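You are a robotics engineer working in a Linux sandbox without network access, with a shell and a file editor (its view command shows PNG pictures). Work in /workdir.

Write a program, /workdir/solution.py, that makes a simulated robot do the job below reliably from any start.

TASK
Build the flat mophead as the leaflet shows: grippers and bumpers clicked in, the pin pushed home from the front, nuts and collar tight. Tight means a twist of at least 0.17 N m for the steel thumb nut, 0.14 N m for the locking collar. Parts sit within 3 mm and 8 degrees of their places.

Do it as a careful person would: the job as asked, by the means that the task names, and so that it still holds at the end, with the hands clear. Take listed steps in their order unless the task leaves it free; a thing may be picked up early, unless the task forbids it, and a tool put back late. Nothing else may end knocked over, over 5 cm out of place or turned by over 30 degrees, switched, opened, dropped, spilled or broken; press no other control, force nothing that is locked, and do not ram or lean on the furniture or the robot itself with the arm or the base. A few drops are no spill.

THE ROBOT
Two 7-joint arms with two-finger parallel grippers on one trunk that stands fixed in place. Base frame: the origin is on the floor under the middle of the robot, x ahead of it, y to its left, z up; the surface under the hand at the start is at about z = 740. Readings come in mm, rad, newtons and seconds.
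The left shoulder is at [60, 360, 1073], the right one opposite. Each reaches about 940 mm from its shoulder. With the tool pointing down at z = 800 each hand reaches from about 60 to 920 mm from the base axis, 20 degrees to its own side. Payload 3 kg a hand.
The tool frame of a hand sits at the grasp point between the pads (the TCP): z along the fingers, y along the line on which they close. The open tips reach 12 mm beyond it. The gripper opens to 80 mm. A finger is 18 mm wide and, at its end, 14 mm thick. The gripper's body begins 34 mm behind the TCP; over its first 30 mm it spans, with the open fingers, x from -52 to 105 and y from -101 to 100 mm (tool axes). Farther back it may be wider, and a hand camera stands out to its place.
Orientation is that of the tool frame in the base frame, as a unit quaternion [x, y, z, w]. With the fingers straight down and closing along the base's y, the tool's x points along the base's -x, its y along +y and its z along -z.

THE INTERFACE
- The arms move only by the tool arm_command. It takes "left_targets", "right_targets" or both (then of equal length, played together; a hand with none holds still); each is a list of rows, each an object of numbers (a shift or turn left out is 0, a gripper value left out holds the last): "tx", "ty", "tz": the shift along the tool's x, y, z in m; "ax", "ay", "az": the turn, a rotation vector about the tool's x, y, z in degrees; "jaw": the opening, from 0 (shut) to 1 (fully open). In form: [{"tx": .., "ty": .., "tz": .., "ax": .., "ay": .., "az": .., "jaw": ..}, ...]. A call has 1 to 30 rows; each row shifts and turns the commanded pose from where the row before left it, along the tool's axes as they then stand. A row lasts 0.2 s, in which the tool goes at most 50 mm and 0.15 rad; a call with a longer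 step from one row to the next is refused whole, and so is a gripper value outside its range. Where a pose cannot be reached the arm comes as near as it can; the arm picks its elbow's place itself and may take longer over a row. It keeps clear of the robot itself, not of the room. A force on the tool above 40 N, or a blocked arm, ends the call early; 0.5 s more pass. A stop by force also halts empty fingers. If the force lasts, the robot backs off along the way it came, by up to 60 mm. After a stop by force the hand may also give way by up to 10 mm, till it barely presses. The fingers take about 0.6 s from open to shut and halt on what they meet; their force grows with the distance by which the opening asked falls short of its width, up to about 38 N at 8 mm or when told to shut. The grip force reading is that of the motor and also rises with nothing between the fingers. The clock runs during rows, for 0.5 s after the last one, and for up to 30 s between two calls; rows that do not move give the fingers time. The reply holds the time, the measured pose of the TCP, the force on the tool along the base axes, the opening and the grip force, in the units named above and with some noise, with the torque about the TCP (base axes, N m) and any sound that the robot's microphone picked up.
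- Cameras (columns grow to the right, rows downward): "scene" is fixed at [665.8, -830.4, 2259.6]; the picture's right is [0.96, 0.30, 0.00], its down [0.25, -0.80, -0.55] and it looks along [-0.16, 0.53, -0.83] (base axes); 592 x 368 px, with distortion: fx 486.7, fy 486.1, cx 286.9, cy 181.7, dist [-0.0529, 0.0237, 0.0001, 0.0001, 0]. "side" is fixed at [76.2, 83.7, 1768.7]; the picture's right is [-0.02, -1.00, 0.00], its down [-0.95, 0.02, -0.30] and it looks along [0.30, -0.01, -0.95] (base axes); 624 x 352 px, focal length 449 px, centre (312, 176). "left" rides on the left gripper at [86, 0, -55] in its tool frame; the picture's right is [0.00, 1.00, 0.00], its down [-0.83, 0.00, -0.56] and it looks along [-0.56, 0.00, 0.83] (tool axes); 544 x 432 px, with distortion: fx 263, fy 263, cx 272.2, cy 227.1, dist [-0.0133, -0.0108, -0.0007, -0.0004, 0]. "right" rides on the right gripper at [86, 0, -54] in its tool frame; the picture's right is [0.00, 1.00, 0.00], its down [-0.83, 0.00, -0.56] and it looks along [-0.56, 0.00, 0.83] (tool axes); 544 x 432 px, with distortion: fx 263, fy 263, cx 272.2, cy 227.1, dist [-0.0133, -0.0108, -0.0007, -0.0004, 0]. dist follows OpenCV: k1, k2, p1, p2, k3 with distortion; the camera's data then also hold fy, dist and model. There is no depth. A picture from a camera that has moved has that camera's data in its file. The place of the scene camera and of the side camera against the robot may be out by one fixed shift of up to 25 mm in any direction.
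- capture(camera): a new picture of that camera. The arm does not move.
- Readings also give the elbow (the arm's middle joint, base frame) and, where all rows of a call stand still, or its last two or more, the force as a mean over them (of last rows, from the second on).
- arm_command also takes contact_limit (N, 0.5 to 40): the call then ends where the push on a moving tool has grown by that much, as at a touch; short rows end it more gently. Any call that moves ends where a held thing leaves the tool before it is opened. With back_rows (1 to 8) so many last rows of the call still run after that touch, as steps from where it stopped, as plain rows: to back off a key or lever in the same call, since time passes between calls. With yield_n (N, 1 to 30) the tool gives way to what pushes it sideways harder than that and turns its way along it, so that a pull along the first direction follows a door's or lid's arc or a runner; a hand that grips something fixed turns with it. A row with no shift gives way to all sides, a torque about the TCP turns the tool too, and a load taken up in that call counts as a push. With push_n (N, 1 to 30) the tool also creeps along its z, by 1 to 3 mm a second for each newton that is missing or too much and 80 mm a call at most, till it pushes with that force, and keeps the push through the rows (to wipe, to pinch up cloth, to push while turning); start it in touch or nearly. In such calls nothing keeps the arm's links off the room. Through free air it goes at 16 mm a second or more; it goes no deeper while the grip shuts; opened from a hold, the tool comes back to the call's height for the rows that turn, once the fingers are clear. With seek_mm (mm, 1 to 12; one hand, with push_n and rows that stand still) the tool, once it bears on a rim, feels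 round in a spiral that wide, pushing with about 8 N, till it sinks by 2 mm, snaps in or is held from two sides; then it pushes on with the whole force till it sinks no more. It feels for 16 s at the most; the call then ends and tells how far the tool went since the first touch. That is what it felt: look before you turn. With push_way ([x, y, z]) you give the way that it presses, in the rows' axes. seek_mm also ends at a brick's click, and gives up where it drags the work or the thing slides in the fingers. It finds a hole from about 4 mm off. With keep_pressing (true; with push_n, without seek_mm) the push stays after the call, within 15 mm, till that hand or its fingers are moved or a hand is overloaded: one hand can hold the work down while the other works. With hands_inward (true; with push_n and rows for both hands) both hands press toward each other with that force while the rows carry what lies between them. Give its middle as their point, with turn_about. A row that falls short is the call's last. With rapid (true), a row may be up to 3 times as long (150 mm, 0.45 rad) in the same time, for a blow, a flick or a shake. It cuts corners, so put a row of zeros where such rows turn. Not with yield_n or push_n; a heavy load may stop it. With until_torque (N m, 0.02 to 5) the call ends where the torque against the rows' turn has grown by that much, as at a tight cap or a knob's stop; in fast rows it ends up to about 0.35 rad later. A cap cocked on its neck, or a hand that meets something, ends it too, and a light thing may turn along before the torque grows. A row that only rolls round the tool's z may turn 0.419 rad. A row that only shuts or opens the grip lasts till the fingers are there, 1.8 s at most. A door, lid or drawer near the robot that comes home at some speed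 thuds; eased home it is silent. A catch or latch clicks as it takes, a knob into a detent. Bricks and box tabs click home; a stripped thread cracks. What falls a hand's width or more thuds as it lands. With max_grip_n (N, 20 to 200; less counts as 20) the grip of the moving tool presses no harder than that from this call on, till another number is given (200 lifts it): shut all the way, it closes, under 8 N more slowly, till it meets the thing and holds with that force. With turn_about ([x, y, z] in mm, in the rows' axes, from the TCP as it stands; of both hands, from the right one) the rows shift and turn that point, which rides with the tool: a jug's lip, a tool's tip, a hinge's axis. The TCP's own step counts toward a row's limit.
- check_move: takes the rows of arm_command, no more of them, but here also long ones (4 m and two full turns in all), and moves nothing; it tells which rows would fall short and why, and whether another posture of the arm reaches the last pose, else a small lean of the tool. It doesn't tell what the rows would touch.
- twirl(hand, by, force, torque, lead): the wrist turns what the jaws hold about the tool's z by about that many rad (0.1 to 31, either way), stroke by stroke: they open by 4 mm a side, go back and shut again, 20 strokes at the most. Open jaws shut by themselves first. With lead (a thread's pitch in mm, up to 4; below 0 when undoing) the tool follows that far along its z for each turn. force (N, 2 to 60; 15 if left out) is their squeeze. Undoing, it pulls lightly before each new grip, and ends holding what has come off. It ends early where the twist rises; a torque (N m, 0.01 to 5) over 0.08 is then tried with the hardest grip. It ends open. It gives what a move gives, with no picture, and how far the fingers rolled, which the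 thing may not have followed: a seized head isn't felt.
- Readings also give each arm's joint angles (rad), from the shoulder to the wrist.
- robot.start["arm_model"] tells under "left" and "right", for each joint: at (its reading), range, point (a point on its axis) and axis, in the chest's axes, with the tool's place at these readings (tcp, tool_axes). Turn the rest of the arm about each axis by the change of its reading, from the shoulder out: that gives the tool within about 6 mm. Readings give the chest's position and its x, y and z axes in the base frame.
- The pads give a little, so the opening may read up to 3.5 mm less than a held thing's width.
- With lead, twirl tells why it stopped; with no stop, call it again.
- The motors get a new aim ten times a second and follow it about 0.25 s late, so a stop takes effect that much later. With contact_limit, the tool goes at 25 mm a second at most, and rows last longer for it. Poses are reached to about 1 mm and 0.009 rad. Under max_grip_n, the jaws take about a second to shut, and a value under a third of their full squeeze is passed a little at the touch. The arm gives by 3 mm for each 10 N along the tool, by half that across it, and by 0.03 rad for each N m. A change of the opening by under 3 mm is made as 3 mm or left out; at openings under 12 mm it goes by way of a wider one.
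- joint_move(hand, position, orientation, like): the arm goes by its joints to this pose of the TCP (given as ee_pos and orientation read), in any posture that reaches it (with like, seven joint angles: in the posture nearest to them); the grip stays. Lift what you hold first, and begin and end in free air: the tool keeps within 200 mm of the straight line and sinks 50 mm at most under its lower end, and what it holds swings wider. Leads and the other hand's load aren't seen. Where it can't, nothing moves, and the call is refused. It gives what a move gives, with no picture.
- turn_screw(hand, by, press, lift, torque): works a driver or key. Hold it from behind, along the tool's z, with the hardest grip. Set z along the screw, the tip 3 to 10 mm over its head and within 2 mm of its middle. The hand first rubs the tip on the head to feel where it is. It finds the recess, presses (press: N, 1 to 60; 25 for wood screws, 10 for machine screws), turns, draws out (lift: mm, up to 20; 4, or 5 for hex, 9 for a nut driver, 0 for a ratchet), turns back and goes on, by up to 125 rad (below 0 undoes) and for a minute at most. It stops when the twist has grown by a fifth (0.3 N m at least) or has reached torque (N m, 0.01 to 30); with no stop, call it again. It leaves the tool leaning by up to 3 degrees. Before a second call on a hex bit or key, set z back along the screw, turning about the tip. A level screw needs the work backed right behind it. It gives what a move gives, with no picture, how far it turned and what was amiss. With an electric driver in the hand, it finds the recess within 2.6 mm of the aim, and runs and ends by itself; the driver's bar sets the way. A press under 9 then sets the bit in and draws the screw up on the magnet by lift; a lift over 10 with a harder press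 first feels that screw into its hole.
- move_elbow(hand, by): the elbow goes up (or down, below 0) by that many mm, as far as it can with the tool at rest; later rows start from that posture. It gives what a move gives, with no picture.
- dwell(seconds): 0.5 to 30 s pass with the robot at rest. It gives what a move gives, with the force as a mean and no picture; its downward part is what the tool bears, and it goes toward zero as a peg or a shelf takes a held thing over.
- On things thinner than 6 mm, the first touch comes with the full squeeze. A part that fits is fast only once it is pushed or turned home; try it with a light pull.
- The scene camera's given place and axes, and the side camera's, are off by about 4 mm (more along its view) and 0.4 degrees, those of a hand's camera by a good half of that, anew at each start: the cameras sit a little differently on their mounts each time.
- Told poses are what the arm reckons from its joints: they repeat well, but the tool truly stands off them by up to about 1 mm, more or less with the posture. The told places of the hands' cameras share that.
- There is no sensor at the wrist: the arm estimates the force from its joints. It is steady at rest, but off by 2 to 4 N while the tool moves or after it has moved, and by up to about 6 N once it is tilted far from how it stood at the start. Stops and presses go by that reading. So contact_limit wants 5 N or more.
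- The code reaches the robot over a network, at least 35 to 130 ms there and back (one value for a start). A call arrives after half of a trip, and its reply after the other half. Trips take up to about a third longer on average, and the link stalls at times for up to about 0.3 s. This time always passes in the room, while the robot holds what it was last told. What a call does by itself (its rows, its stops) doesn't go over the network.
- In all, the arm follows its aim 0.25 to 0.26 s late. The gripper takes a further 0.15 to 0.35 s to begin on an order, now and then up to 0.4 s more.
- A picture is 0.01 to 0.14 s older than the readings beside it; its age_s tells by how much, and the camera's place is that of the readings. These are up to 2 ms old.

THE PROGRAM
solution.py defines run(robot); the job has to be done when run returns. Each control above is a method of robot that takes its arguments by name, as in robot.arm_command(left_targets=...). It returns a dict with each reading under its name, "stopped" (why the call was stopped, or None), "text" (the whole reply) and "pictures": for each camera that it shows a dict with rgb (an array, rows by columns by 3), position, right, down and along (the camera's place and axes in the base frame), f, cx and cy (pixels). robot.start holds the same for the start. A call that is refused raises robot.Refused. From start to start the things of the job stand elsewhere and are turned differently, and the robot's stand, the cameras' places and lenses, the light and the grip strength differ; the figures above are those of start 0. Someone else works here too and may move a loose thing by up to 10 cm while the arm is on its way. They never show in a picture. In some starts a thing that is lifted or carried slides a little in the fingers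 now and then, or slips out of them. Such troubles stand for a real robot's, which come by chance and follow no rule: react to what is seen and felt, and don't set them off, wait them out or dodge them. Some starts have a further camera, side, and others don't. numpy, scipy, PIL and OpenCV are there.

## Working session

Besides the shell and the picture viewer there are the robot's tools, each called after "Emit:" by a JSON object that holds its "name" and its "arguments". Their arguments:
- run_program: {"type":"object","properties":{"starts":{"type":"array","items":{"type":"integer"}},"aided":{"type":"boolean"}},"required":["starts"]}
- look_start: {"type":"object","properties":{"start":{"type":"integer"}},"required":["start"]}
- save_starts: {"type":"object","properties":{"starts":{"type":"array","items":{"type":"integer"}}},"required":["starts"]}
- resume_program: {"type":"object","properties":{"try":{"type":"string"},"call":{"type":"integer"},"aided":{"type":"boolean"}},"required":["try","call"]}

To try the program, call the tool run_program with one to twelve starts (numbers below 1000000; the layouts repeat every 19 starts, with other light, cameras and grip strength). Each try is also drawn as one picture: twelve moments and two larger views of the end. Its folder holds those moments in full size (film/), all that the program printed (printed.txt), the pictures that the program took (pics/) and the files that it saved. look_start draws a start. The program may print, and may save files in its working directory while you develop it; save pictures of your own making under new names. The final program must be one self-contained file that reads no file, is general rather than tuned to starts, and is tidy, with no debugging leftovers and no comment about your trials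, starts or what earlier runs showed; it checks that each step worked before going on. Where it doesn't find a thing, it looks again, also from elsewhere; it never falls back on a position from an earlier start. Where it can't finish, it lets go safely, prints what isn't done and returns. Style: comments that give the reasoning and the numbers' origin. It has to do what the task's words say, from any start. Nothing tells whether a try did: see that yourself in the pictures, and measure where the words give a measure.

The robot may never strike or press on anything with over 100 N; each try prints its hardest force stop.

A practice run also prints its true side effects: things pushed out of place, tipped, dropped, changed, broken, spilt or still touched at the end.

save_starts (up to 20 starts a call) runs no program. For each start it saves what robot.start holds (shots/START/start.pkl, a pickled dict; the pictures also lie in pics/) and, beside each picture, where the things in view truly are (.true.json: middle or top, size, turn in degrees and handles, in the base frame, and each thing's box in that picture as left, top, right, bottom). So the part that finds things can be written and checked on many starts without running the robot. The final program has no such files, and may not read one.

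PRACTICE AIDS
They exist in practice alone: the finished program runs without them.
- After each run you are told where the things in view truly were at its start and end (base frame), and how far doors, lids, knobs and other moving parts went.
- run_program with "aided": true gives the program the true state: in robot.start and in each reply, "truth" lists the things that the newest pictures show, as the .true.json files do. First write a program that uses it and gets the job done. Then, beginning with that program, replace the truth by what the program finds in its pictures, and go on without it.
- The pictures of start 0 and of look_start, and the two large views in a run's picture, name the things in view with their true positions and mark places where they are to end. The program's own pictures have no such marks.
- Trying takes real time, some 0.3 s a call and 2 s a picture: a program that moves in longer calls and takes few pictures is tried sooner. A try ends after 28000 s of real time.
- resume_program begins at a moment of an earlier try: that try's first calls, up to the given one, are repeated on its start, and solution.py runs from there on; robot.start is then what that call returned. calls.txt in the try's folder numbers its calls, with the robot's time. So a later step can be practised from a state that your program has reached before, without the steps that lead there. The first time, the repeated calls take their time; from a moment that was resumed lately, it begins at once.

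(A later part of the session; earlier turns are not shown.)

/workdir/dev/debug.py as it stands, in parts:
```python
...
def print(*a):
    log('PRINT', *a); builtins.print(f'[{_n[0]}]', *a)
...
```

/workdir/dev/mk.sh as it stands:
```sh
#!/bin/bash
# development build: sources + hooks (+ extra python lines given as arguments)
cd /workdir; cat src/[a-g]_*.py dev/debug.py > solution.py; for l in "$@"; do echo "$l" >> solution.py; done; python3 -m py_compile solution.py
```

Emit:
{"name": "run_program", "arguments": {"starts": [191,192,193,194,195,196,197,198,199,200,201,202]}}

```text
start 191: the program ran to its end; ended at 1292 s after 549 calls; force stops 0; side effects: none; picture: runs/054_start191/film.png
truly, at the start (base frame, mm): bare mop frame middle [564.0, -13.0, 766.0], turned -80.0 degrees; saddle clamp middle [403.0, 117.0, 748.0], turned -91.0 degrees; saddle clamp middle [683.0, -328.0, 748.0], turned -177.0 degrees; swivel fork middle [685.0, 156.0, 762.0], turned -111.0 degrees; pole socket middle [686.0, -14.0, 788.0], turned 33.0 degrees; pivot pin middle [412.0, 16.0, 751.0], turned -63.0 degrees; cloth gripper middle [495.0, 369.0, 747.0], turned 111.0 degrees; cloth gripper middle [485.0, 285.0, 747.0], turned 95.0 degrees; cloth gripper middle [424.0, 294.0, 747.0], turned 120.0 degrees; cloth gripper middle [590.0, 229.0, 747.0], turned 71.0 degrees; end bumper middle [666.0, 285.0, 748.0], turned 172.0 degrees; steel thumb nut middle [462.0, -249.0, 747.0], turned 126.0 degrees; end bumper middle [753.0, -246.0, 748.0], turned -2.0 degrees; steel thumb nut middle [394.0, -254.0, 747.0], turned -25.0 degrees; locking collar middle [680.0, -82.0, 751.0], turned 96.0 degrees; socket stand middle [570.0, -280.0, 751.0], turned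 -90.0 degrees
truly, at the end (base frame, mm): bare mop frame middle [565.0, -14.0, 766.0], turned -80.0 degrees; saddle clamp middle [574.0, -66.0, 766.0], turned -80.0 degrees; saddle clamp middle [556.0, 36.0, 766.0], turned 100.0 degrees; swivel fork middle [565.0, -14.0, 772.0], turned -80.0 degrees; pole socket middle [565.0, -14.0, 816.0], turned -80.0 degrees; pivot pin middle [558.0, -15.0, 784.0], turned -80.0 degrees; cloth gripper middle [519.0, 104.0, 758.0], turned 121.0 degrees; cloth gripper middle [611.0, -132.0, 758.0], turned 31.0 degrees; cloth gripper middle [564.0, -140.0, 758.0], turned 55.0 degrees; cloth gripper middle [566.0, 112.0, 758.0], turned 95.0 degrees; end bumper middle [533.0, 159.0, 758.0], turned -80.0 degrees; steel thumb nut middle [554.0, 49.0, 781.0], turned 150.0 degrees; end bumper middle [597.0, -187.0, 758.0], turned -80.0 degrees; steel thumb nut middle [576.0, -77.0, 781.0], turned -33.0 degrees; locking collar middle [565.0, -14.0, 857.0], turned 151.0 degrees; socket stand middle [570.0, -280.0, 751.0], turned -90.0 degrees
The mophead is built.

start 192: the program ran to its end; ended at 1240 s after 582 calls; force stops 1, the hardest at 40 N; side effects: none; picture: runs/054_start192/film.png
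truly, at the start (base frame, mm): bare mop frame middle [550.0, 40.0, 766.0], turned -95.0 degrees; saddle clamp middle [657.0, 34.0, 748.0], turned 179.0 degrees; saddle clamp middle [439.0, 187.0, 748.0], turned -173.0 degrees; swivel fork middle [732.0, 433.0, 762.0], turned 161.0 degrees; pole socket middle [504.0, -379.0, 788.0], turned 18.0 degrees; pivot pin middle [429.0, -13.0, 748.0], turned 40.0 degrees; cloth gripper middle [602.0, 413.0, 747.0], turned 100.0 degrees; cloth gripper middle [468.0, 366.0, 747.0], turned 102.0 degrees; cloth gripper middle [449.0, 312.0, 747.0], turned 65.0 degrees; cloth gripper middle [532.0, 368.0, 747.0], turned 83.0 degrees; end bumper middle [680.0, 298.0, 748.0], turned 93.0 degrees; steel thumb nut middle [478.0, -198.0, 747.0], turned 55.0 degrees; end bumper middle [679.0, -251.0, 748.0], turned -113.0 degrees; steel thumb nut middle [417.0, -291.0, 747.0], turned 124.0 degrees; locking collar middle [655.0, -75.0, 751.0], turned 88.0 degrees; socket stand middle [570.0, -230.0, 751.0], turned -90.0 degrees
truly, at the end (base frame, mm): bare mop frame middle [552.0, 42.0, 766.0], turned -93.0 degrees; saddle clamp middle [550.0, -10.0, 766.0], turned -93.0 degrees; saddle clamp middle [555.0, 93.0, 766.0], turned 87.0 degrees; swivel fork middle [552.0, 43.0, 772.0], turned 87.0 degrees; pole socket middle [552.0, 43.0, 816.0], turned 87.0 degrees; pivot pin middle [545.0, 43.0, 784.0], turned -93.0 degrees; cloth gripper middle [534.0, 167.0, 758.0], turned 98.0 degrees; cloth gripper middle [523.0, -80.0, 758.0], turned 128.0 degrees; cloth gripper middle [571.0, -83.0, 758.0], turned 68.0 degrees; cloth gripper middle [582.0, 165.0, 758.0], turned 79.0 degrees; end bumper middle [560.0, 218.0, 758.0], turned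 87.0 degrees; steel thumb nut middle [549.0, -22.0, 781.0], turned 65.0 degrees; end bumper middle [544.0, -133.0, 758.0], turned -92.0 degrees; steel thumb nut middle [555.0, 106.0, 781.0], turned 118.0 degrees; locking collar middle [552.0, 43.0, 857.0], turned 85.0 degrees; socket stand middle [570.0, -230.0, 751.0], turned -90.0 degrees
Trouble in fitting cloth gripper 4: the cloth gripper is not where it was.
The mophead is built.

start 193: the program ran to its end; ended at 1142 s after 519 calls; force stops 0; side effects: none; picture: runs/054_start193/film.png
truly, at the start (base frame, mm): bare mop frame middle [519.0, 4.0, 766.0], turned -94.0 degrees; saddle clamp middle [660.0, 43.0, 748.0], turned 8.0 degrees; saddle clamp middle [426.0, -296.0, 748.0], turned 72.0 degrees; swivel fork middle [633.0, 207.0, 762.0], turned 26.0 degrees; pole socket middle [389.0, -149.0, 788.0], turned 42.0 degrees; pivot pin middle [403.0, 126.0, 751.0], turned -66.0 degrees; cloth gripper middle [403.0, 226.0, 747.0], turned 74.0 degrees; cloth gripper middle [397.0, 314.0, 747.0], turned 78.0 degrees; cloth gripper middle [592.0, 325.0, 747.0], turned 121.0 degrees; cloth gripper middle [469.0, 248.0, 747.0], turned 87.0 degrees; end bumper middle [644.0, 267.0, 748.0], turned -92.0 degrees; steel thumb nut middle [427.0, -215.0, 747.0], turned 110.0 degrees; end bumper middle [645.0, -206.0, 748.0], turned -45.0 degrees; steel thumb nut middle [535.0, -360.0, 747.0], turned -32.0 degrees; locking collar middle [675.0, -44.0, 751.0], turned 82.0 degrees; socket stand middle [520.0, -280.0, 751.0], turned -90.0 degrees
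truly, at the end (base frame, mm): bare mop frame middle [517.0, 2.0, 766.0], turned -93.0 degrees; saddle clamp middle [514.0, -50.0, 766.0], turned -93.0 degrees; saddle clamp middle [520.0, 54.0, 766.0], turned 87.0 degrees; swivel fork middle [518.0, 1.0, 772.0], turned -93.0 degrees; pole socket middle [518.0, 1.0, 816.0], turned 85.0 degrees; pivot pin middle [511.0, 2.0, 784.0], turned -93.0 degrees; cloth gripper middle [486.0, -121.0, 758.0], turned -5.0 degrees; cloth gripper middle [534.0, -124.0, 758.0], turned 90.0 degrees; cloth gripper middle [501.0, 127.0, 758.0], turned 117.0 degrees; cloth gripper middle [549.0, 124.0, 758.0], turned 98.0 degrees; end bumper middle [528.0, 177.0, 758.0], turned -93.0 degrees; steel thumb nut middle [521.0, 66.0, 781.0], turned 89.0 degrees; end bumper middle [507.0, -174.0, 758.0], turned 86.0 degrees; steel thumb nut middle [514.0, -62.0, 781.0], turned -8.0 degrees; locking collar middle [518.0, 1.0, 857.0], turned 151.0 degrees; socket stand middle [520.0, -280.0, 751.0], turned -90.0 degrees
The mophead is built.

start 194: the program ran to its end; ended at 1138 s after 506 calls; force stops 0; side effects: none; picture: runs/054_start194/film.png
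truly, at the start (base frame, mm): bare mop frame middle [610.0, 23.0, 766.0], turned -89.0 degrees; saddle clamp middle [457.0, 106.0, 748.0], turned 41.0 degrees; saddle clamp middle [482.0, -134.0, 748.0], turned 78.0 degrees; swivel fork middle [746.0, 56.0, 762.0], turned -30.0 degrees; pole socket middle [582.0, -206.0, 788.0], turned 163.0 degrees; pivot pin middle [478.0, -54.0, 747.0], turned 78.0 degrees; cloth gripper middle [509.0, 205.0, 747.0], turned -133.0 degrees; cloth gripper middle [545.0, 270.0, 747.0], turned 99.0 degrees; cloth gripper middle [627.0, 358.0, 747.0], turned -82.0 degrees; cloth gripper middle [605.0, 276.0, 747.0], turned 89.0 degrees; end bumper middle [712.0, 330.0, 748.0], turned -57.0 degrees; steel thumb nut middle [491.0, -210.0, 747.0], turned 117.0 degrees; end bumper middle [726.0, -226.0, 748.0], turned -69.0 degrees; steel thumb nut middle [443.0, -265.0, 747.0], turned -156.0 degrees; locking collar middle [750.0, -105.0, 751.0], turned -65.0 degrees; socket stand middle [620.0, -280.0, 751.0], turned -90.0 degrees
truly, at the end (base frame, mm): bare mop frame middle [611.0, 24.0, 766.0], turned -89.0 degrees; saddle clamp middle [611.0, 75.0, 766.0], turned 90.0 degrees; saddle clamp middle [611.0, -28.0, 766.0], turned -90.0 degrees; swivel fork middle [611.0, 23.0, 772.0], turned -89.0 degrees; pole socket middle [611.0, 23.0, 816.0], turned -90.0 degrees; pivot pin middle [604.0, 23.0, 784.0], turned -90.0 degrees; cloth gripper middle [586.0, 147.0, 758.0], turned -119.0 degrees; cloth gripper middle [636.0, -100.0, 758.0], turned 24.0 degrees; cloth gripper middle [634.0, 148.0, 758.0], turned -75.0 degrees; cloth gripper middle [588.0, -101.0, 758.0], turned 90.0 degrees; end bumper middle [609.0, 200.0, 758.0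], turned -89.0 degrees; steel thumb nut middle [611.0, -40.0, 781.0], turned 147.0 degrees; end bumper middle [613.0, -152.0, 758.0], turned 91.0 degrees; steel thumb nut middle [610.0, 88.0, 781.0], turned -144.0 degrees; locking collar middle [611.0, 23.0, 857.0], turned -4.0 degrees; socket stand middle [620.0, -280.0, 751.0], turned -90.0 degrees
The mophead is built.

start 195: the program ran to its end; ended at 1183 s after 510 calls; force stops 0; side effects: none; picture: runs/054_start195/film.png
truly, at the start (base frame, mm): bare mop frame middle [613.0, 61.0, 766.0], turned -92.0 degrees; saddle clamp middle [468.0, 412.0, 748.0], turned 139.0 degrees; saddle clamp middle [481.0, -280.0, 748.0], turned -17.0 degrees; swivel fork middle [732.0, 227.0, 762.0], turned -8.0 degrees; pole socket middle [733.0, -129.0, 788.0], turned -104.0 degrees; pivot pin middle [511.0, 119.0, 751.0], turned -91.0 degrees; cloth gripper middle [461.0, 290.0, 747.0], turned -166.0 degrees; cloth gripper middle [447.0, 228.0, 747.0], turned 109.0 degrees; cloth gripper middle [675.0, 404.0, 747.0], turned -99.0 degrees; cloth gripper middle [516.0, 206.0, 747.0], turned 125.0 degrees; end bumper middle [708.0, 312.0, 748.0], turned -79.0 degrees; steel thumb nut middle [545.0, -191.0, 747.0], turned -27.0 degrees; end bumper middle [732.0, -234.0, 748.0], turned -62.0 degrees; steel thumb nut middle [487.0, -160.0, 747.0], turned 120.0 degrees; locking collar middle [729.0, 28.0, 751.0], turned 80.0 degrees; socket stand middle [620.0, -230.0, 751.0], turned -90.0 degrees
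truly, at the end (base frame, mm): bare mop frame middle [618.0, 60.0, 766.0], turned -92.0 degrees; saddle clamp middle [620.0, 112.0, 766.0], turned 88.0 degrees; saddle clamp middle [616.0, 9.0, 766.0], turned -92.0 degrees; swivel fork middle [618.0, 61.0, 772.0], turned -92.0 degrees; pole socket middle [618.0, 61.0, 816.0], turned -92.0 degrees; pivot pin middle [611.0, 60.0, 784.0], turned -93.0 degrees; cloth gripper middle [638.0, -64.0, 758.0], turned -152.0 degrees; cloth gripper middle [590.0, -63.0, 758.0], turned 123.0 degrees; cloth gripper middle [599.0, 185.0, 758.0], turned -101.0 degrees; cloth gripper middle [647.0, 183.0, 758.0], turned 139.0 degrees; end bumper middle [624.0, 236.0, 758.0], turned -92.0 degrees; steel thumb nut middle [620.0, 124.0, 781.0], turned -3.0 degrees; end bumper middle [612.0, -116.0, 758.0], turned -92.0 degrees; steel thumb nut middle [616.0, -4.0, 781.0], turned 131.0 degrees; locking collar middle [618.0, 61.0, 857.0], turned -27.0 degrees; socket stand middle [620.0, -230.0, 751.0], turned -90.0 degrees
The mophead is built.

start 196: the program ran to its end; ended at 1146 s after 528 calls; force stops 0; side effects: none; picture: runs/054_start196/film.png
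truly, at the start (base frame, mm): bare mop frame middle [665.0, 126.0, 766.0], turned -81.0 degrees; saddle clamp middle [804.0, 206.0, 748.0], turned 10.0 degrees; saddle clamp middle [576.0, -191.0, 748.0], turned 36.0 degrees; swivel fork middle [531.0, 263.0, 762.0], turned 126.0 degrees; pole socket middle [693.0, -329.0, 788.0], turned -44.0 degrees; pivot pin middle [505.0, 61.0, 747.0], turned -117.0 degrees; cloth gripper middle [543.0, 474.0, 747.0], turned 74.0 degrees; cloth gripper middle [497.0, 387.0, 747.0], turned 54.0 degrees; cloth gripper middle [605.0, 436.0, 747.0], turned 110.0 degrees; cloth gripper middle [651.0, 370.0, 747.0], turned 105.0 degrees; end bumper middle [753.0, 404.0, 748.0], turned -100.0 degrees; steel thumb nut middle [527.0, -74.0, 747.0], turned 88.0 degrees; end bumper middle [784.0, -163.0, 748.0], turned 148.0 degrees; steel thumb nut middle [646.0, -260.0, 747.0], turned -142.0 degrees; locking collar middle [808.0, 91.0, 751.0], turned 113.0 degrees; pin rest middle [542.0, 110.0, 747.0], turned -90.0 degrees
truly, at the end (base frame, mm): bare mop frame middle [665.0, 126.0, 766.0], turned -81.0 degrees; saddle clamp middle [673.0, 74.0, 766.0], turned -81.0 degrees; saddle clamp middle [658.0, 176.0, 766.0], turned 99.0 degrees; swivel fork middle [665.0, 126.0, 772.0], turned 99.0 degrees; pole socket middle [665.0, 125.0, 816.0], turned -81.0 degrees; pivot pin middle [658.0, 124.0, 784.0], turned -81.0 degrees; cloth gripper middle [622.0, 245.0, 758.0], turned 67.0 degrees; cloth gripper middle [707.0, 7.0, 758.0], turned 65.0 degrees; cloth gripper middle [660.0, 0.0, 758.0], turned 104.0 degrees; cloth gripper middle [670.0, 252.0, 758.0], turned 113.0 degrees; end bumper middle [638.0, 300.0, 758.0], turned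 -81.0 degrees; steel thumb nut middle [675.0, 63.0, 781.0], turned 94.0 degrees; end bumper middle [691.0, -48.0, 758.0], turned 99.0 degrees; steel thumb nut middle [655.0, 189.0, 781.0], turned -63.0 degrees; locking collar middle [665.0, 125.0, 857.0], turned 47.0 degrees; pin rest middle [542.0, 110.0, 747.0], turned -90.0 degrees
The mophead is built.

start 197: the program ran to its end; ended at 1312 s after 622 calls; force stops 0; side effects: none; picture: runs/054_start197/film.png
truly, at the start (base frame, mm): bare mop frame middle [645.0, 38.0, 766.0], turned -88.0 degrees; saddle clamp middle [740.0, 368.0, 748.0], turned -129.0 degrees; saddle clamp middle [785.0, -38.0, 748.0], turned 58.0 degrees; swivel fork middle [751.0, 112.0, 762.0], turned -93.0 degrees; pole socket middle [524.0, -431.0, 788.0], turned -64.0 degrees; pivot pin middle [533.0, -103.0, 747.0], turned -117.0 degrees; cloth gripper middle [548.0, 338.0, 747.0], turned 65.0 degrees; cloth gripper middle [496.0, 179.0, 747.0], turned 54.0 degrees; cloth gripper middle [505.0, 249.0, 747.0], turned 8.0 degrees; cloth gripper middle [675.0, 315.0, 747.0], turned 107.0 degrees; end bumper middle [765.0, 205.0, 748.0], turned -109.0 degrees; steel thumb nut middle [579.0, -200.0, 747.0], turned -43.0 degrees; end bumper middle [827.0, -245.0, 748.0], turned 31.0 degrees; steel thumb nut middle [645.0, -215.0, 747.0], turned 129.0 degrees; locking collar middle [736.0, -190.0, 751.0], turned -78.0 degrees; socket stand middle [670.0, -280.0, 751.0], turned -90.0 degrees
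truly, at the end (base frame, mm): bare mop frame middle [645.0, 40.0, 766.0], turned -88.0 degrees; saddle clamp middle [643.0, 91.0, 766.0], turned 92.0 degrees; saddle clamp middle [647.0, -11.0, 766.0], turned -87.0 degrees; swivel fork middle [646.0, 40.0, 772.0], turned -88.0 degrees; pole socket middle [646.0, 41.0, 816.0], turned -88.0 degrees; pivot pin middle [638.0, 40.0, 784.0], turned -87.0 degrees; cloth gripper middle [616.0, 163.0, 758.0], turned 67.0 degrees; cloth gripper middle [627.0, -85.0, 758.0], turned 86.0 degrees; cloth gripper middle [664.0, 165.0, 758.0], turned 26.0 degrees; cloth gripper middle [675.0, -83.0, 758.0], turned 109.0 degrees; end bumper middle [638.0, 216.0, 758.0], turned -87.0 degrees; steel thumb nut middle [648.0, -24.0, 781.0], turned -29.0 degrees; end bumper middle [653.0, -136.0, 758.0], turned -87.0 degrees; steel thumb nut middle [643.0, 104.0, 781.0], turned 116.0 degrees; locking collar middle [646.0, 41.0, 857.0], turned -61.0 degrees; socket stand middle [670.0, -280.0, 751.0], turned -90.0 degrees
Trouble in fitting the socket: the fork is not in its place.
The mophead is built.

start 198: the program ran to its end; ended at 1150 s after 508 calls; force stops 0; side effects: none; picture: runs/054_start198/film.png
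truly, at the start (base frame, mm): bare mop frame middle [615.0, 56.0, 766.0], turned -85.0 degrees; saddle clamp middle [488.0, 155.0, 748.0], turned -80.0 degrees; saddle clamp middle [755.0, 115.0, 748.0], turned -167.0 degrees; swivel fork middle [766.0, 222.0, 762.0], turned 116.0 degrees; pole socket middle [599.0, -389.0, 788.0], turned -129.0 degrees; pivot pin middle [499.0, 1.0, 747.0], turned 129.0 degrees; cloth gripper middle [535.0, 380.0, 747.0], turned 81.0 degrees; cloth gripper middle [473.0, 353.0, 747.0], turned 80.0 degrees; cloth gripper middle [739.0, 408.0, 747.0], turned -18.0 degrees; cloth gripper middle [568.0, 284.0, 747.0], turned 64.0 degrees; end bumper middle [758.0, 351.0, 748.0], turned -79.0 degrees; steel thumb nut middle [462.0, -204.0, 747.0], turned 55.0 degrees; end bumper middle [712.0, -253.0, 748.0], turned -104.0 degrees; steel thumb nut middle [542.0, -241.0, 747.0], turned -119.0 degrees; locking collar middle [747.0, 5.0, 751.0], turned 76.0 degrees; socket stand middle [620.0, -230.0, 751.0], turned -90.0 degrees
truly, at the end (base frame, mm): bare mop frame middle [618.0, 53.0, 766.0], turned -84.0 degrees; saddle clamp middle [624.0, 2.0, 766.0], turned -84.0 degrees; saddle clamp middle [613.0, 104.0, 766.0], turned 96.0 degrees; swivel fork middle [618.0, 53.0, 772.0], turned 96.0 degrees; pole socket middle [618.0, 53.0, 816.0], turned -84.0 degrees; pivot pin middle [611.0, 52.0, 784.0], turned -83.0 degrees; cloth gripper middle [655.0, -68.0, 758.0], turned 71.0 degrees; cloth gripper middle [607.0, -73.0, 758.0], turned 86.0 degrees; cloth gripper middle [629.0, 179.0, 758.0], turned -7.0 degrees; cloth gripper middle [581.0, 174.0, 758.0], turned 85.0 degrees; end bumper middle [600.0, 228.0, 758.0], turned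 -84.0 degrees; steel thumb nut middle [625.0, -10.0, 781.0], turned 74.0 degrees; end bumper middle [637.0, -122.0, 758.0], turned -84.0 degrees; steel thumb nut middle [611.0, 117.0, 781.0], turned -87.0 degrees; locking collar middle [618.0, 53.0, 857.0], turned -24.0 degrees; socket stand middle [620.0, -230.0, 751.0], turned -90.0 degrees
The mophead is built.

start 199: the program ran to its end; ended at 1241 s after 584 calls; force stops 1, the hardest at 40 N; side effects: none; picture: runs/054_start199/film.png
truly, at the start (base frame, mm): bare mop frame middle [552.0, 10.0, 766.0], turned -90.0 degrees; saddle clamp middle [411.0, 160.0, 748.0], turned -124.0 degrees; saddle clamp middle [419.0, -56.0, 748.0], turned 9.0 degrees; swivel fork middle [570.0, 420.0, 762.0], turned -28.0 degrees; pole socket middle [449.0, -136.0, 788.0], turned -21.0 degrees; pivot pin middle [426.0, 38.0, 748.0], turned -23.0 degrees; cloth gripper middle [433.0, 345.0, 747.0], turned 63.0 degrees; cloth gripper middle [446.0, 270.0, 747.0], turned 88.0 degrees; cloth gripper middle [498.0, 347.0, 747.0], turned 92.0 degrees; cloth gripper middle [577.0, 257.0, 747.0], turned -10.0 degrees; end bumper middle [663.0, 204.0, 748.0], turned -126.0 degrees; steel thumb nut middle [500.0, -265.0, 747.0], turned 76.0 degrees; end bumper middle [680.0, -290.0, 748.0], turned -68.0 degrees; steel thumb nut middle [453.0, -310.0, 747.0], turned 114.0 degrees; locking collar middle [669.0, -99.0, 751.0], turned -134.0 degrees; socket stand middle [570.0, -280.0, 751.0], turned -90.0 degrees
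truly, at the end (base frame, mm): bare mop frame middle [551.0, 11.0, 766.0], turned -90.0 degrees; saddle clamp middle [552.0, 62.0, 766.0], turned 90.0 degrees; saddle clamp middle [552.0, -40.0, 766.0], turned -90.0 degrees; swivel fork middle [552.0, 11.0, 772.0], turned -90.0 degrees; pole socket middle [552.0, 11.0, 816.0], turned -91.0 degrees; pivot pin middle [545.0, 11.0, 784.0], turned -89.0 degrees; cloth gripper middle [528.0, -113.0, 758.0], turned -27.0 degrees; cloth gripper middle [576.0, -113.0, 758.0], turned 92.0 degrees; cloth gripper middle [527.0, 135.0, 758.0], turned 60.0 degrees; cloth gripper middle [575.0, 135.0, 758.0], turned 5.0 degrees; end bumper middle [551.0, 187.0, 758.0], turned -90.0 degrees; steel thumb nut middle [552.0, -53.0, 781.0], turned 118.0 degrees; end bumper middle [552.0, -165.0, 758.0], turned 90.0 degrees; steel thumb nut middle [551.0, 75.0, 781.0], turned 145.0 degrees; locking collar middle [552.0, 11.0, 857.0], turned -75.0 degrees; socket stand middle [570.0, -280.0, 751.0], turned -90.0 degrees
Trouble in fitting the fork: the fork is not where it was.
The mophead is built.

start 200: the program ran to its end; ended at 1237 s after 569 calls; force stops 0; side effects: none; picture: runs/054_start200/film.png
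truly, at the start (base frame, mm): bare mop frame middle [585.0, 36.0, 766.0], turned -90.0 degrees; saddle clamp middle [456.0, 208.0, 748.0], turned -14.0 degrees; saddle clamp middle [448.0, -125.0, 748.0], turned -107.0 degrees; swivel fork middle [459.0, 295.0, 762.0], turned -70.0 degrees; pole socket middle [708.0, 46.0, 788.0], turned 76.0 degrees; pivot pin middle [478.0, 1.0, 748.0], turned -167.0 degrees; cloth gripper middle [593.0, 389.0, 747.0], turned 94.0 degrees; cloth gripper middle [528.0, 275.0, 747.0], turned 96.0 degrees; cloth gripper middle [668.0, 213.0, 747.0], turned 73.0 degrees; cloth gripper middle [622.0, 289.0, 747.0], turned 91.0 degrees; end bumper middle [782.0, 257.0, 748.0], turned -68.0 degrees; steel thumb nut middle [456.0, -257.0, 747.0], turned 144.0 degrees; end bumper middle [740.0, -207.0, 748.0], turned -90.0 degrees; steel thumb nut middle [540.0, -242.0, 747.0], turned 33.0 degrees; locking collar middle [696.0, -83.0, 751.0], turned -51.0 degrees; pin rest middle [488.0, 39.0, 747.0], turned -72.0 degrees
truly, at the end (base frame, mm): bare mop frame middle [585.0, 33.0, 766.0], turned -90.0 degrees; saddle clamp middle [585.0, 85.0, 766.0], turned 90.0 degrees; saddle clamp middle [584.0, -18.0, 766.0], turned -90.0 degrees; swivel fork middle [585.0, 34.0, 772.0], turned -90.0 degrees; pole socket middle [585.0, 34.0, 816.0], turned 90.0 degrees; pivot pin middle [577.0, 34.0, 784.0], turned -90.0 degrees; cloth gripper middle [608.0, 158.0, 758.0], turned 93.0 degrees; cloth gripper middle [560.0, 157.0, 758.0], turned 111.0 degrees; cloth gripper middle [561.0, -91.0, 758.0], turned 42.0 degrees; cloth gripper middle [609.0, -90.0, 758.0], turned 91.0 degrees; end bumper middle [584.0, 209.0, 758.0], turned -90.0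 degrees; steel thumb nut middle [584.0, 97.0, 781.0], turned 156.0 degrees; end bumper middle [585.0, -143.0, 758.0], turned -90.0 degrees; steel thumb nut middle [585.0, -31.0, 781.0], turned 46.0 degrees; locking collar middle [585.0, 34.0, 857.0], turned -50.0 degrees; socket stand middle [620.0, -280.0, 751.0], turned -90.0 degrees
Trouble in fitting bumper 1: the bumper is not where it was.
The mophead is built.

start 201: the program ran to its end; ended at 1241 s after 551 calls; force stops 0; side effects: none; picture: runs/054_start201/film.png
truly, at the start (base frame, mm): bare mop frame middle [500.0, 8.0, 766.0], turned -86.0 degrees; saddle clamp middle [613.0, 186.0, 748.0], turned 28.0 degrees; saddle clamp middle [604.0, 83.0, 748.0], turned -60.0 degrees; swivel fork middle [551.0, 407.0, 762.0], turned 141.0 degrees; pole socket middle [658.0, -37.0, 788.0], turned -1.0 degrees; pivot pin middle [388.0, -49.0, 747.0], turned 113.0 degrees; cloth gripper middle [377.0, 309.0, 747.0], turned 91.0 degrees; cloth gripper middle [393.0, 174.0, 747.0], turned 121.0 degrees; cloth gripper middle [456.0, 340.0, 747.0], turned 116.0 degrees; cloth gripper middle [454.0, 268.0, 747.0], turned 112.0 degrees; end bumper middle [600.0, 313.0, 748.0], turned -91.0 degrees; steel thumb nut middle [400.0, -121.0, 747.0], turned 97.0 degrees; end bumper middle [625.0, -303.0, 748.0], turned -105.0 degrees; steel thumb nut middle [416.0, -343.0, 747.0], turned 142.0 degrees; locking collar middle [654.0, -103.0, 751.0], turned 97.0 degrees; socket stand middle [520.0, -280.0, 751.0], turned -90.0 degrees
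truly, at the end (base frame, mm): bare mop frame middle [501.0, 5.0, 766.0], turned -86.0 degrees; saddle clamp middle [505.0, -46.0, 766.0], turned -86.0 degrees; saddle clamp middle [497.0, 57.0, 766.0], turned 95.0 degrees; swivel fork middle [501.0, 5.0, 772.0], turned 94.0 degrees; pole socket middle [501.0, 5.0, 816.0], turned -86.0 degrees; pivot pin middle [494.0, 4.0, 784.0], turned -85.0 degrees; cloth gripper middle [486.0, -120.0, 758.0], turned 20.0 degrees; cloth gripper middle [533.0, -117.0, 758.0], turned 65.0 degrees; cloth gripper middle [468.0, 127.0, 758.0], turned 105.0 degrees; cloth gripper middle [516.0, 131.0, 758.0], turned 129.0 degrees; end bumper middle [488.0, 181.0, 758.0], turned -86.0 degrees; steel thumb nut middle [505.0, -59.0, 781.0], turned 98.0 degrees; end bumper middle [513.0, -170.0, 758.0], turned -86.0 degrees; steel thumb nut middle [496.0, 69.0, 781.0], turned 174.0 degrees; locking collar middle [501.0, 5.0, 857.0], turned 176.0 degrees; socket stand middle [520.0, -280.0, 751.0], turned -90.0 degrees
Trouble in fitting bumper 1: the bumper is not where it was.
The mophead is built.

start 202: the program ran to its end; ended at 1159 s after 508 calls; force stops 0; side effects: none; picture: runs/054_start202/film.png
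truly, at the start (base frame, mm): bare mop frame middle [522.0, -10.0, 766.0], turned -91.0 degrees; saddle clamp middle [464.0, 411.0, 748.0], turned -77.0 degrees; saddle clamp middle [354.0, 135.0, 748.0], turned 90.0 degrees; swivel fork middle [414.0, 125.0, 762.0], turned -112.0 degrees; pole socket middle [334.0, -74.0, 788.0], turned -136.0 degrees; pivot pin middle [403.0, -10.0, 751.0], turned -88.0 degrees; cloth gripper middle [370.0, 208.0, 747.0], turned 110.0 degrees; cloth gripper middle [394.0, 276.0, 747.0], turned 51.0 degrees; cloth gripper middle [625.0, 252.0, 747.0], turned 82.0 degrees; cloth gripper middle [516.0, 325.0, 747.0], turned 96.0 degrees; end bumper middle [679.0, 327.0, 748.0], turned 3.0 degrees; steel thumb nut middle [336.0, -171.0, 747.0], turned 88.0 degrees; end bumper middle [697.0, -272.0, 748.0], turned -97.0 degrees; steel thumb nut middle [461.0, -345.0, 747.0], turned 22.0 degrees; locking collar middle [626.0, -65.0, 751.0], turned 104.0 degrees; socket stand middle [520.0, -280.0, 751.0], turned -90.0 degrees
truly, at the end (base frame, mm): bare mop frame middle [522.0, -10.0, 766.0], turned -90.0 degrees; saddle clamp middle [522.0, 42.0, 766.0], turned 90.0 degrees; saddle clamp middle [522.0, -62.0, 766.0], turned -90.0 degrees; swivel fork middle [522.0, -10.0, 772.0], turned -90.0 degrees; pole socket middle [522.0, -10.0, 816.0], turned -90.0 degrees; pivot pin middle [515.0, -10.0, 784.0], turned -91.0 degrees; cloth gripper middle [497.0, -134.0, 757.0], turned 50.0 degrees; cloth gripper middle [545.0, -134.0, 758.0], turned 65.0 degrees; cloth gripper middle [498.0, 114.0, 758.0], turned 67.0 degrees; cloth gripper middle [546.0, 114.0, 758.0], turned 93.0 degrees; end bumper middle [523.0, 166.0, 758.0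], turned 90.0 degrees; steel thumb nut middle [522.0, 54.0, 781.0], turned -154.0 degrees; end bumper middle [521.0, -186.0, 758.0], turned -91.0 degrees; steel thumb nut middle [521.0, -74.0, 781.0], turned -7.0 degrees; locking collar middle [522.0, -10.0, 857.0], turned 164.0 degrees; socket stand middle [520.0, -280.0, 751.0], turned -90.0 degrees
The mophead is built.
```

```bash
cd /workdir && ls runs/054_start197 && ls runs/054_start197/pics | grep png | tr '\n' ' ' | cut -c1-1500; echo; sed -n 1,3p runs/054_start197/calls.txt; cat runs/054_start197/printed.txt
```

```text
calls.txt
film
film.png
pics
printed.txt
solution.py
000_left.png 000_right.png 000_scene.png 000_side.png 006_left.png 008_left.png 010_left.png 013_left.png 015_left.png 017_left.png 020_left.png 022_right.png 024_right.png 027_right.png 029_right.png 031_right.png 034_right.png 036_right.png 042_left.png 044_left.png 049_left.png 052_left.png 055_left.png 071_left.png 073_left.png 078_left.png 082_left.png 085_left.png 100_left.png 103_left.png 107_left.png 112_left.png 114_left.png 129_left.png 131_left.png 136_left.png 141_left.png 143_left.png 158_left.png 160_left.png 164_left.png 168_left.png 171_left.png 181_left.png 197_right.png 199_right.png 204_right.png 207_right.png 216_right.png 218_right.png 222_right.png 226_right.png 228_right.png 237_right.png 255_left.png 257_left.png 261_left.png 265_left.png 267_left.png 273_left.png 277_left.png 279_left.png 284_left.png 288_left.png 290_left.png 296_left.png 302_right.png 304_right.png 308_right.png 313_right.png 321_right.png 323_right.png 328_right.png 332_right.png 334_right.png 343_right.png 347_right.png 349_right.png 353_right.png 357_right.png 360_right.png 368_right.png 370_right.png 411_right.png 414_right.png 416_right.png 420_right.png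 424_right.png 426_right.png 436_right.png 441_left.png 480_left.png 484_right.png 486_right.png 490_right.png 494_right.png 505_left.png 507_left.png 509_left.png 511_left.png 514_left.png 516_left.png 518_left.png 522_right.png 524_right.png 526_right.png 528_right.png 530_right.png 532_right.png 534_right.png 540_right.png 54

1 2.4 s joint_move
2 3.9 s arm_command
3 5.2 s joint_move
Trouble in fitting the socket: the fork is not in its place.
The mophead is built.
```

View /workdir/runs/054_start197/film.png

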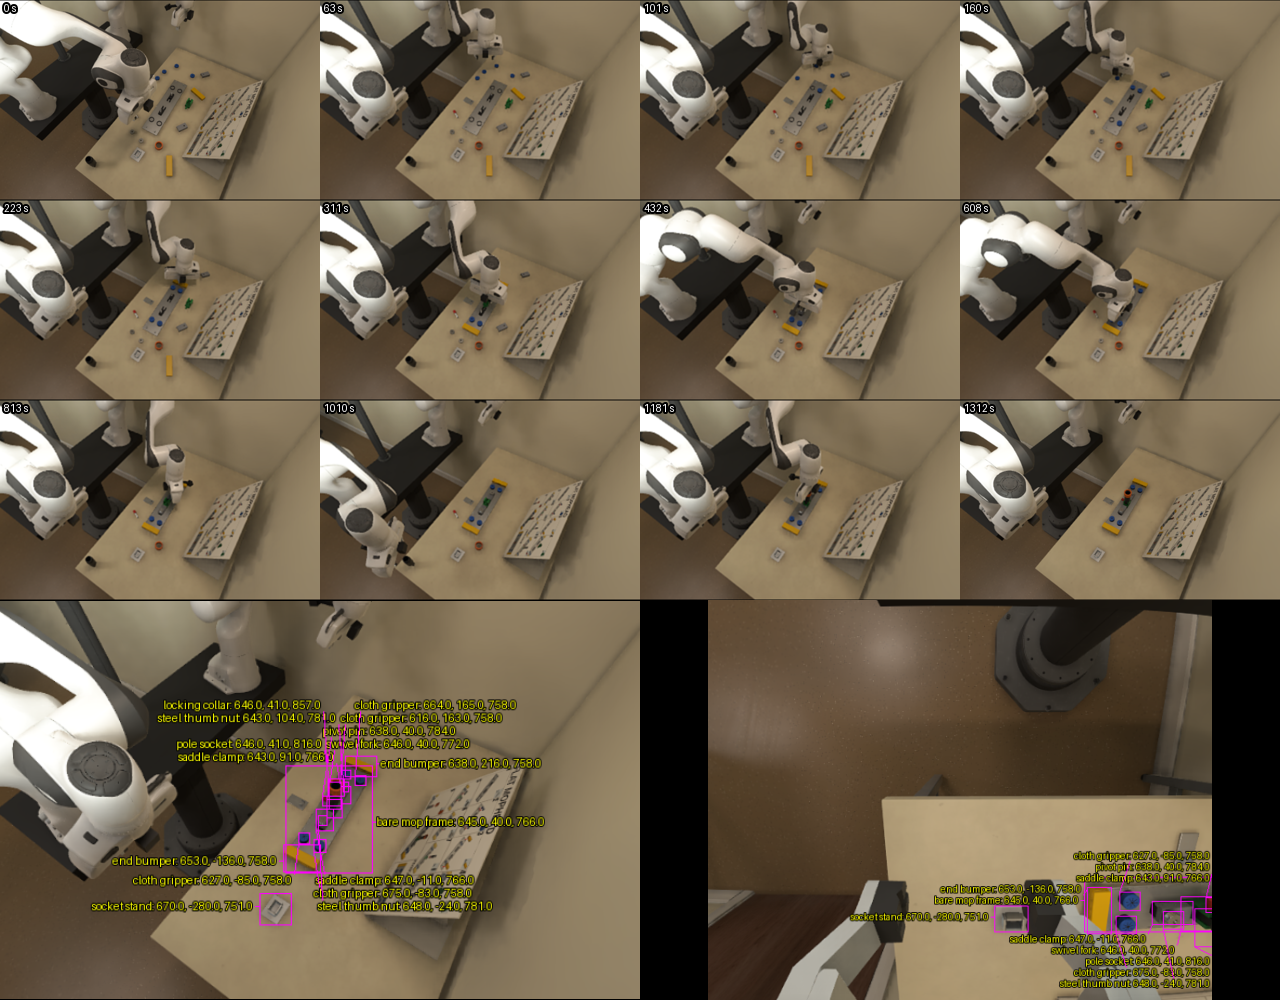

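```bash
cd /workdir && python3 - <<'E'
import cv2,numpy as np,glob
fs=sorted(glob.glob('runs/054_start197/pics/*_right.png'))
fs=[f for f in fs if 485<int(f.split('/')[-1][:3])<495 or 540<int(f.split('/')[-1][:3])<560]
print([f[-13:] for f in fs])
ims=[cv2.rotate(cv2.imread(f),cv2.ROTATE_180) for f in fs[:6]]
for im,f in zip(ims,fs): cv2.putText(im,f[-13:-4],(3,16),0,0.6,(255,255,255),1)
ims=[cv2.resize(i,None,fx=.75,fy=.75,interpolation=cv2.INTER_AREA) for i in ims]
while len(ims)<6: ims.append(ims[0]*0)
cv2.imwrite('pics/m1.png',np.vstack([np.hstack(ims[:3]),np.hstack(ims[3:])]))
E
```

```text
['486_right.png', '490_right.png', '494_right.png', '542_right.png', '546_right.png', '550_right.png', '552_right.png']
```

View /workdir/pics/m1.png

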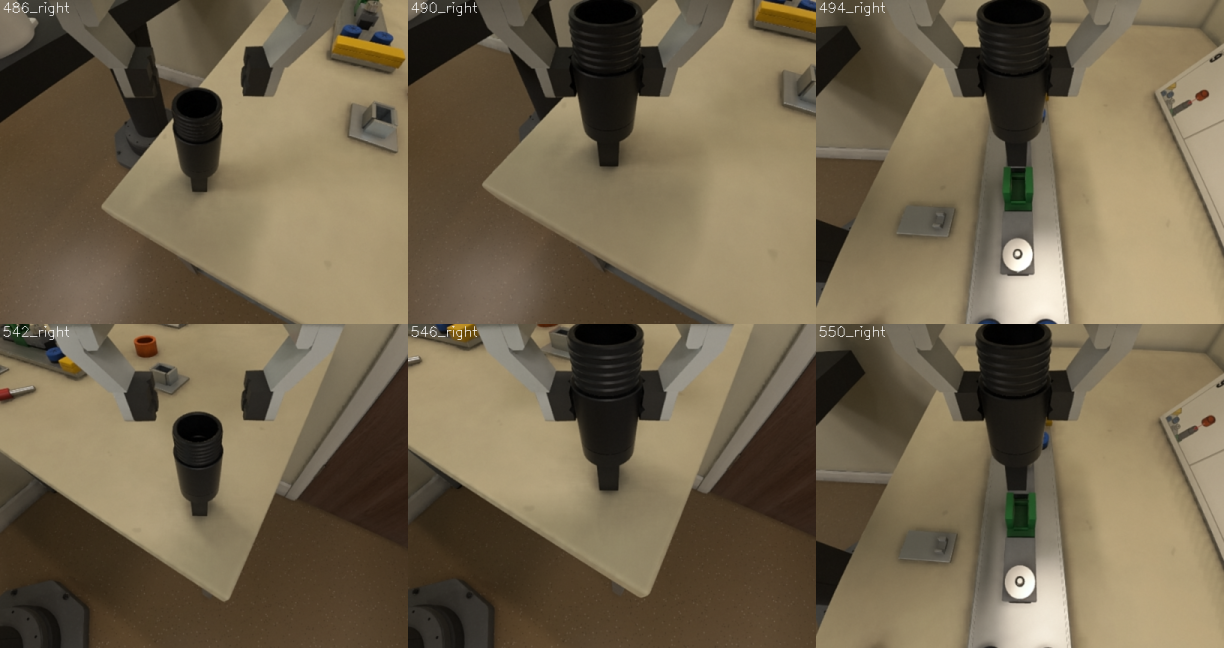

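```bash
cd /workdir && dev/mk.sh && echo ok
```

```text
ok
```

Emit:
{"name": "run_program", "arguments": {"starts": [197], "aided": true}}

```text
start 197: the program ran to its end; ended at 1156 s after 534 calls; force stops 0; side effects: none; picture: runs/055_start197/film.png
truly, at the start (base frame, mm): bare mop frame middle [645.0, 38.0, 766.0], turned -88.0 degrees; saddle clamp middle [740.0, 368.0, 748.0], turned -129.0 degrees; saddle clamp middle [785.0, -38.0, 748.0], turned 58.0 degrees; swivel fork middle [751.0, 112.0, 762.0], turned -93.0 degrees; pole socket middle [524.0, -431.0, 788.0], turned -64.0 degrees; pivot pin middle [533.0, -103.0, 747.0], turned -117.0 degrees; cloth gripper middle [548.0, 338.0, 747.0], turned 65.0 degrees; cloth gripper middle [496.0, 179.0, 747.0], turned 54.0 degrees; cloth gripper middle [505.0, 249.0, 747.0], turned 8.0 degrees; cloth gripper middle [675.0, 315.0, 747.0], turned 107.0 degrees; end bumper middle [765.0, 205.0, 748.0], turned -109.0 degrees; steel thumb nut middle [579.0, -200.0, 747.0], turned -43.0 degrees; end bumper middle [827.0, -245.0, 748.0], turned 31.0 degrees; steel thumb nut middle [645.0, -215.0, 747.0], turned 129.0 degrees; locking collar middle [736.0, -190.0, 751.0], turned -78.0 degrees; socket stand middle [670.0, -280.0, 751.0], turned -90.0 degrees
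truly, at the end (base frame, mm): bare mop frame middle [649.0, 37.0, 766.0], turned -88.0 degrees; saddle clamp middle [647.0, 88.0, 766.0], turned 92.0 degrees; saddle clamp middle [650.0, -14.0, 766.0], turned -88.0 degrees; swivel fork middle [649.0, 37.0, 772.0], turned -88.0 degrees; pole socket middle [650.0, 37.0, 816.0], turned -88.0 degrees; pivot pin middle [642.0, 36.0, 784.0], turned -88.0 degrees; cloth gripper middle [620.0, 160.0, 758.0], turned 67.0 degrees; cloth gripper middle [630.0, -88.0, 758.0], turned 71.0 degrees; cloth gripper middle [668.0, 161.0, 758.0], turned 21.0 degrees; cloth gripper middle [678.0, -86.0, 758.0], turned 108.0 degrees; end bumper middle [642.0, 212.0, 758.0], turned -88.0 degrees; steel thumb nut middle [651.0, -27.0, 781.0], turned -30.0 degrees; end bumper middle [656.0, -139.0, 758.0], turned -88.0 degrees; steel thumb nut middle [646.0, 100.0, 781.0], turned 113.0 degrees; locking collar middle [650.0, 37.0, 857.0], turned -77.0 degrees; socket stand middle [670.0, -280.0, 751.0], turned -90.0 degrees
[295] slide nut [ 0.46 -0.01 -0.07] [ 0.03 -5.33  0.  ]
[456] slide pin [-0.09 -0.23  0.1 ] [ 1.31 -0.06 -0.83]
[534] The mophead is built.
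[534] cpu 62 pics 112
```

```bash
cd /workdir && export OMP_NUM_THREADS=1; cp keep/final_054.py solution.py; cat runs/054_start197/pics/494_right.json | tr -d '\n ' | cut -c1-600; echo; python3 dev/lg.py 55/197 0 40 'fix' 250; python3 dev/lg.py 55/197 395 440 '(refit_frame|seat_by_base|PLAN)' 150
```

```text
{"position":[648.9,-46.4,966.9],"right":[-0.9987,-0.0507,-0.0001],"down":[-0.0421,0.8277,0.5596],"along":[-0.0283,0.5589,-0.8287],"f":263.0,"cx":272.2,"cy":227.1,"fy":263.0,"dist":[-0.0133,-0.0108,-0.0007,-0.0004,0],"model":"radial","age_s":0.044}

31 fix [(array([-3.86 -1.22 -2.67]) array([-0.39 -0.11 4.83] dtype=float32)) (array([-1.76 -0.32 1.24]) array([-0.36 -0.1  4.95] dtype=float32))]
397 FIT refit_frame frame (647.1 36.6 739.0 -87.3 0.3) 0.94 n 269 d [ 0.64 -0.85 -0.98 -0.02 0.26 0.38]
397 PLAN socket (socket (1.5) right grasp (521.8 -433.1 812.0 115.3 0.0) w 31.7 seat (0.0 0.0 28.5 -0.0 0.0) tool (647.1 36.6 840.5 92.7 0.0) tipped False
412 FIT refit_frame frame (649.1 36.5 739.4 -88.0 0.0) 0.71 n 49 d [ 0.26 1.99 -0.6 -0.02 -0.01 -0.63]
412 FIT seat_by_base fork (649.3 36.8 749.6 -87.7 0.3) 0.89 n 88 d [-0.3 0.2 -0.4 0.28 -0.01 0.21]
414 FIT refit_frame frame (648.8 36.4 739.7 -88.0 0.0) 0.62 n 21 d [ 0.04 -0.32 -0.25 -0.01 -0.02 -0.04]
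414 FIT seat_by_base fork (649.2 36.7 749.5 -88.0 0.1) 0.88 n 65 d [-0.2 0.09 -0.46 0.11 0 -0.04]
419 FIT refit_frame frame (649.3 36.4 738.8 -88.0 0.2) 0.91 n 136 d [ 0.06 0.18 -1.22 0.21 0.06 -0.05]
419 PLAN pin (pin (5.2) right grasp (519.1 -98.8 754.6 151.3 0.0) w 13.5 seat (0.0 -14.4 44.0 90.0 0.0) tool (520.6 -337.5 754.5 -0.0 1.1) tipped False (5
```

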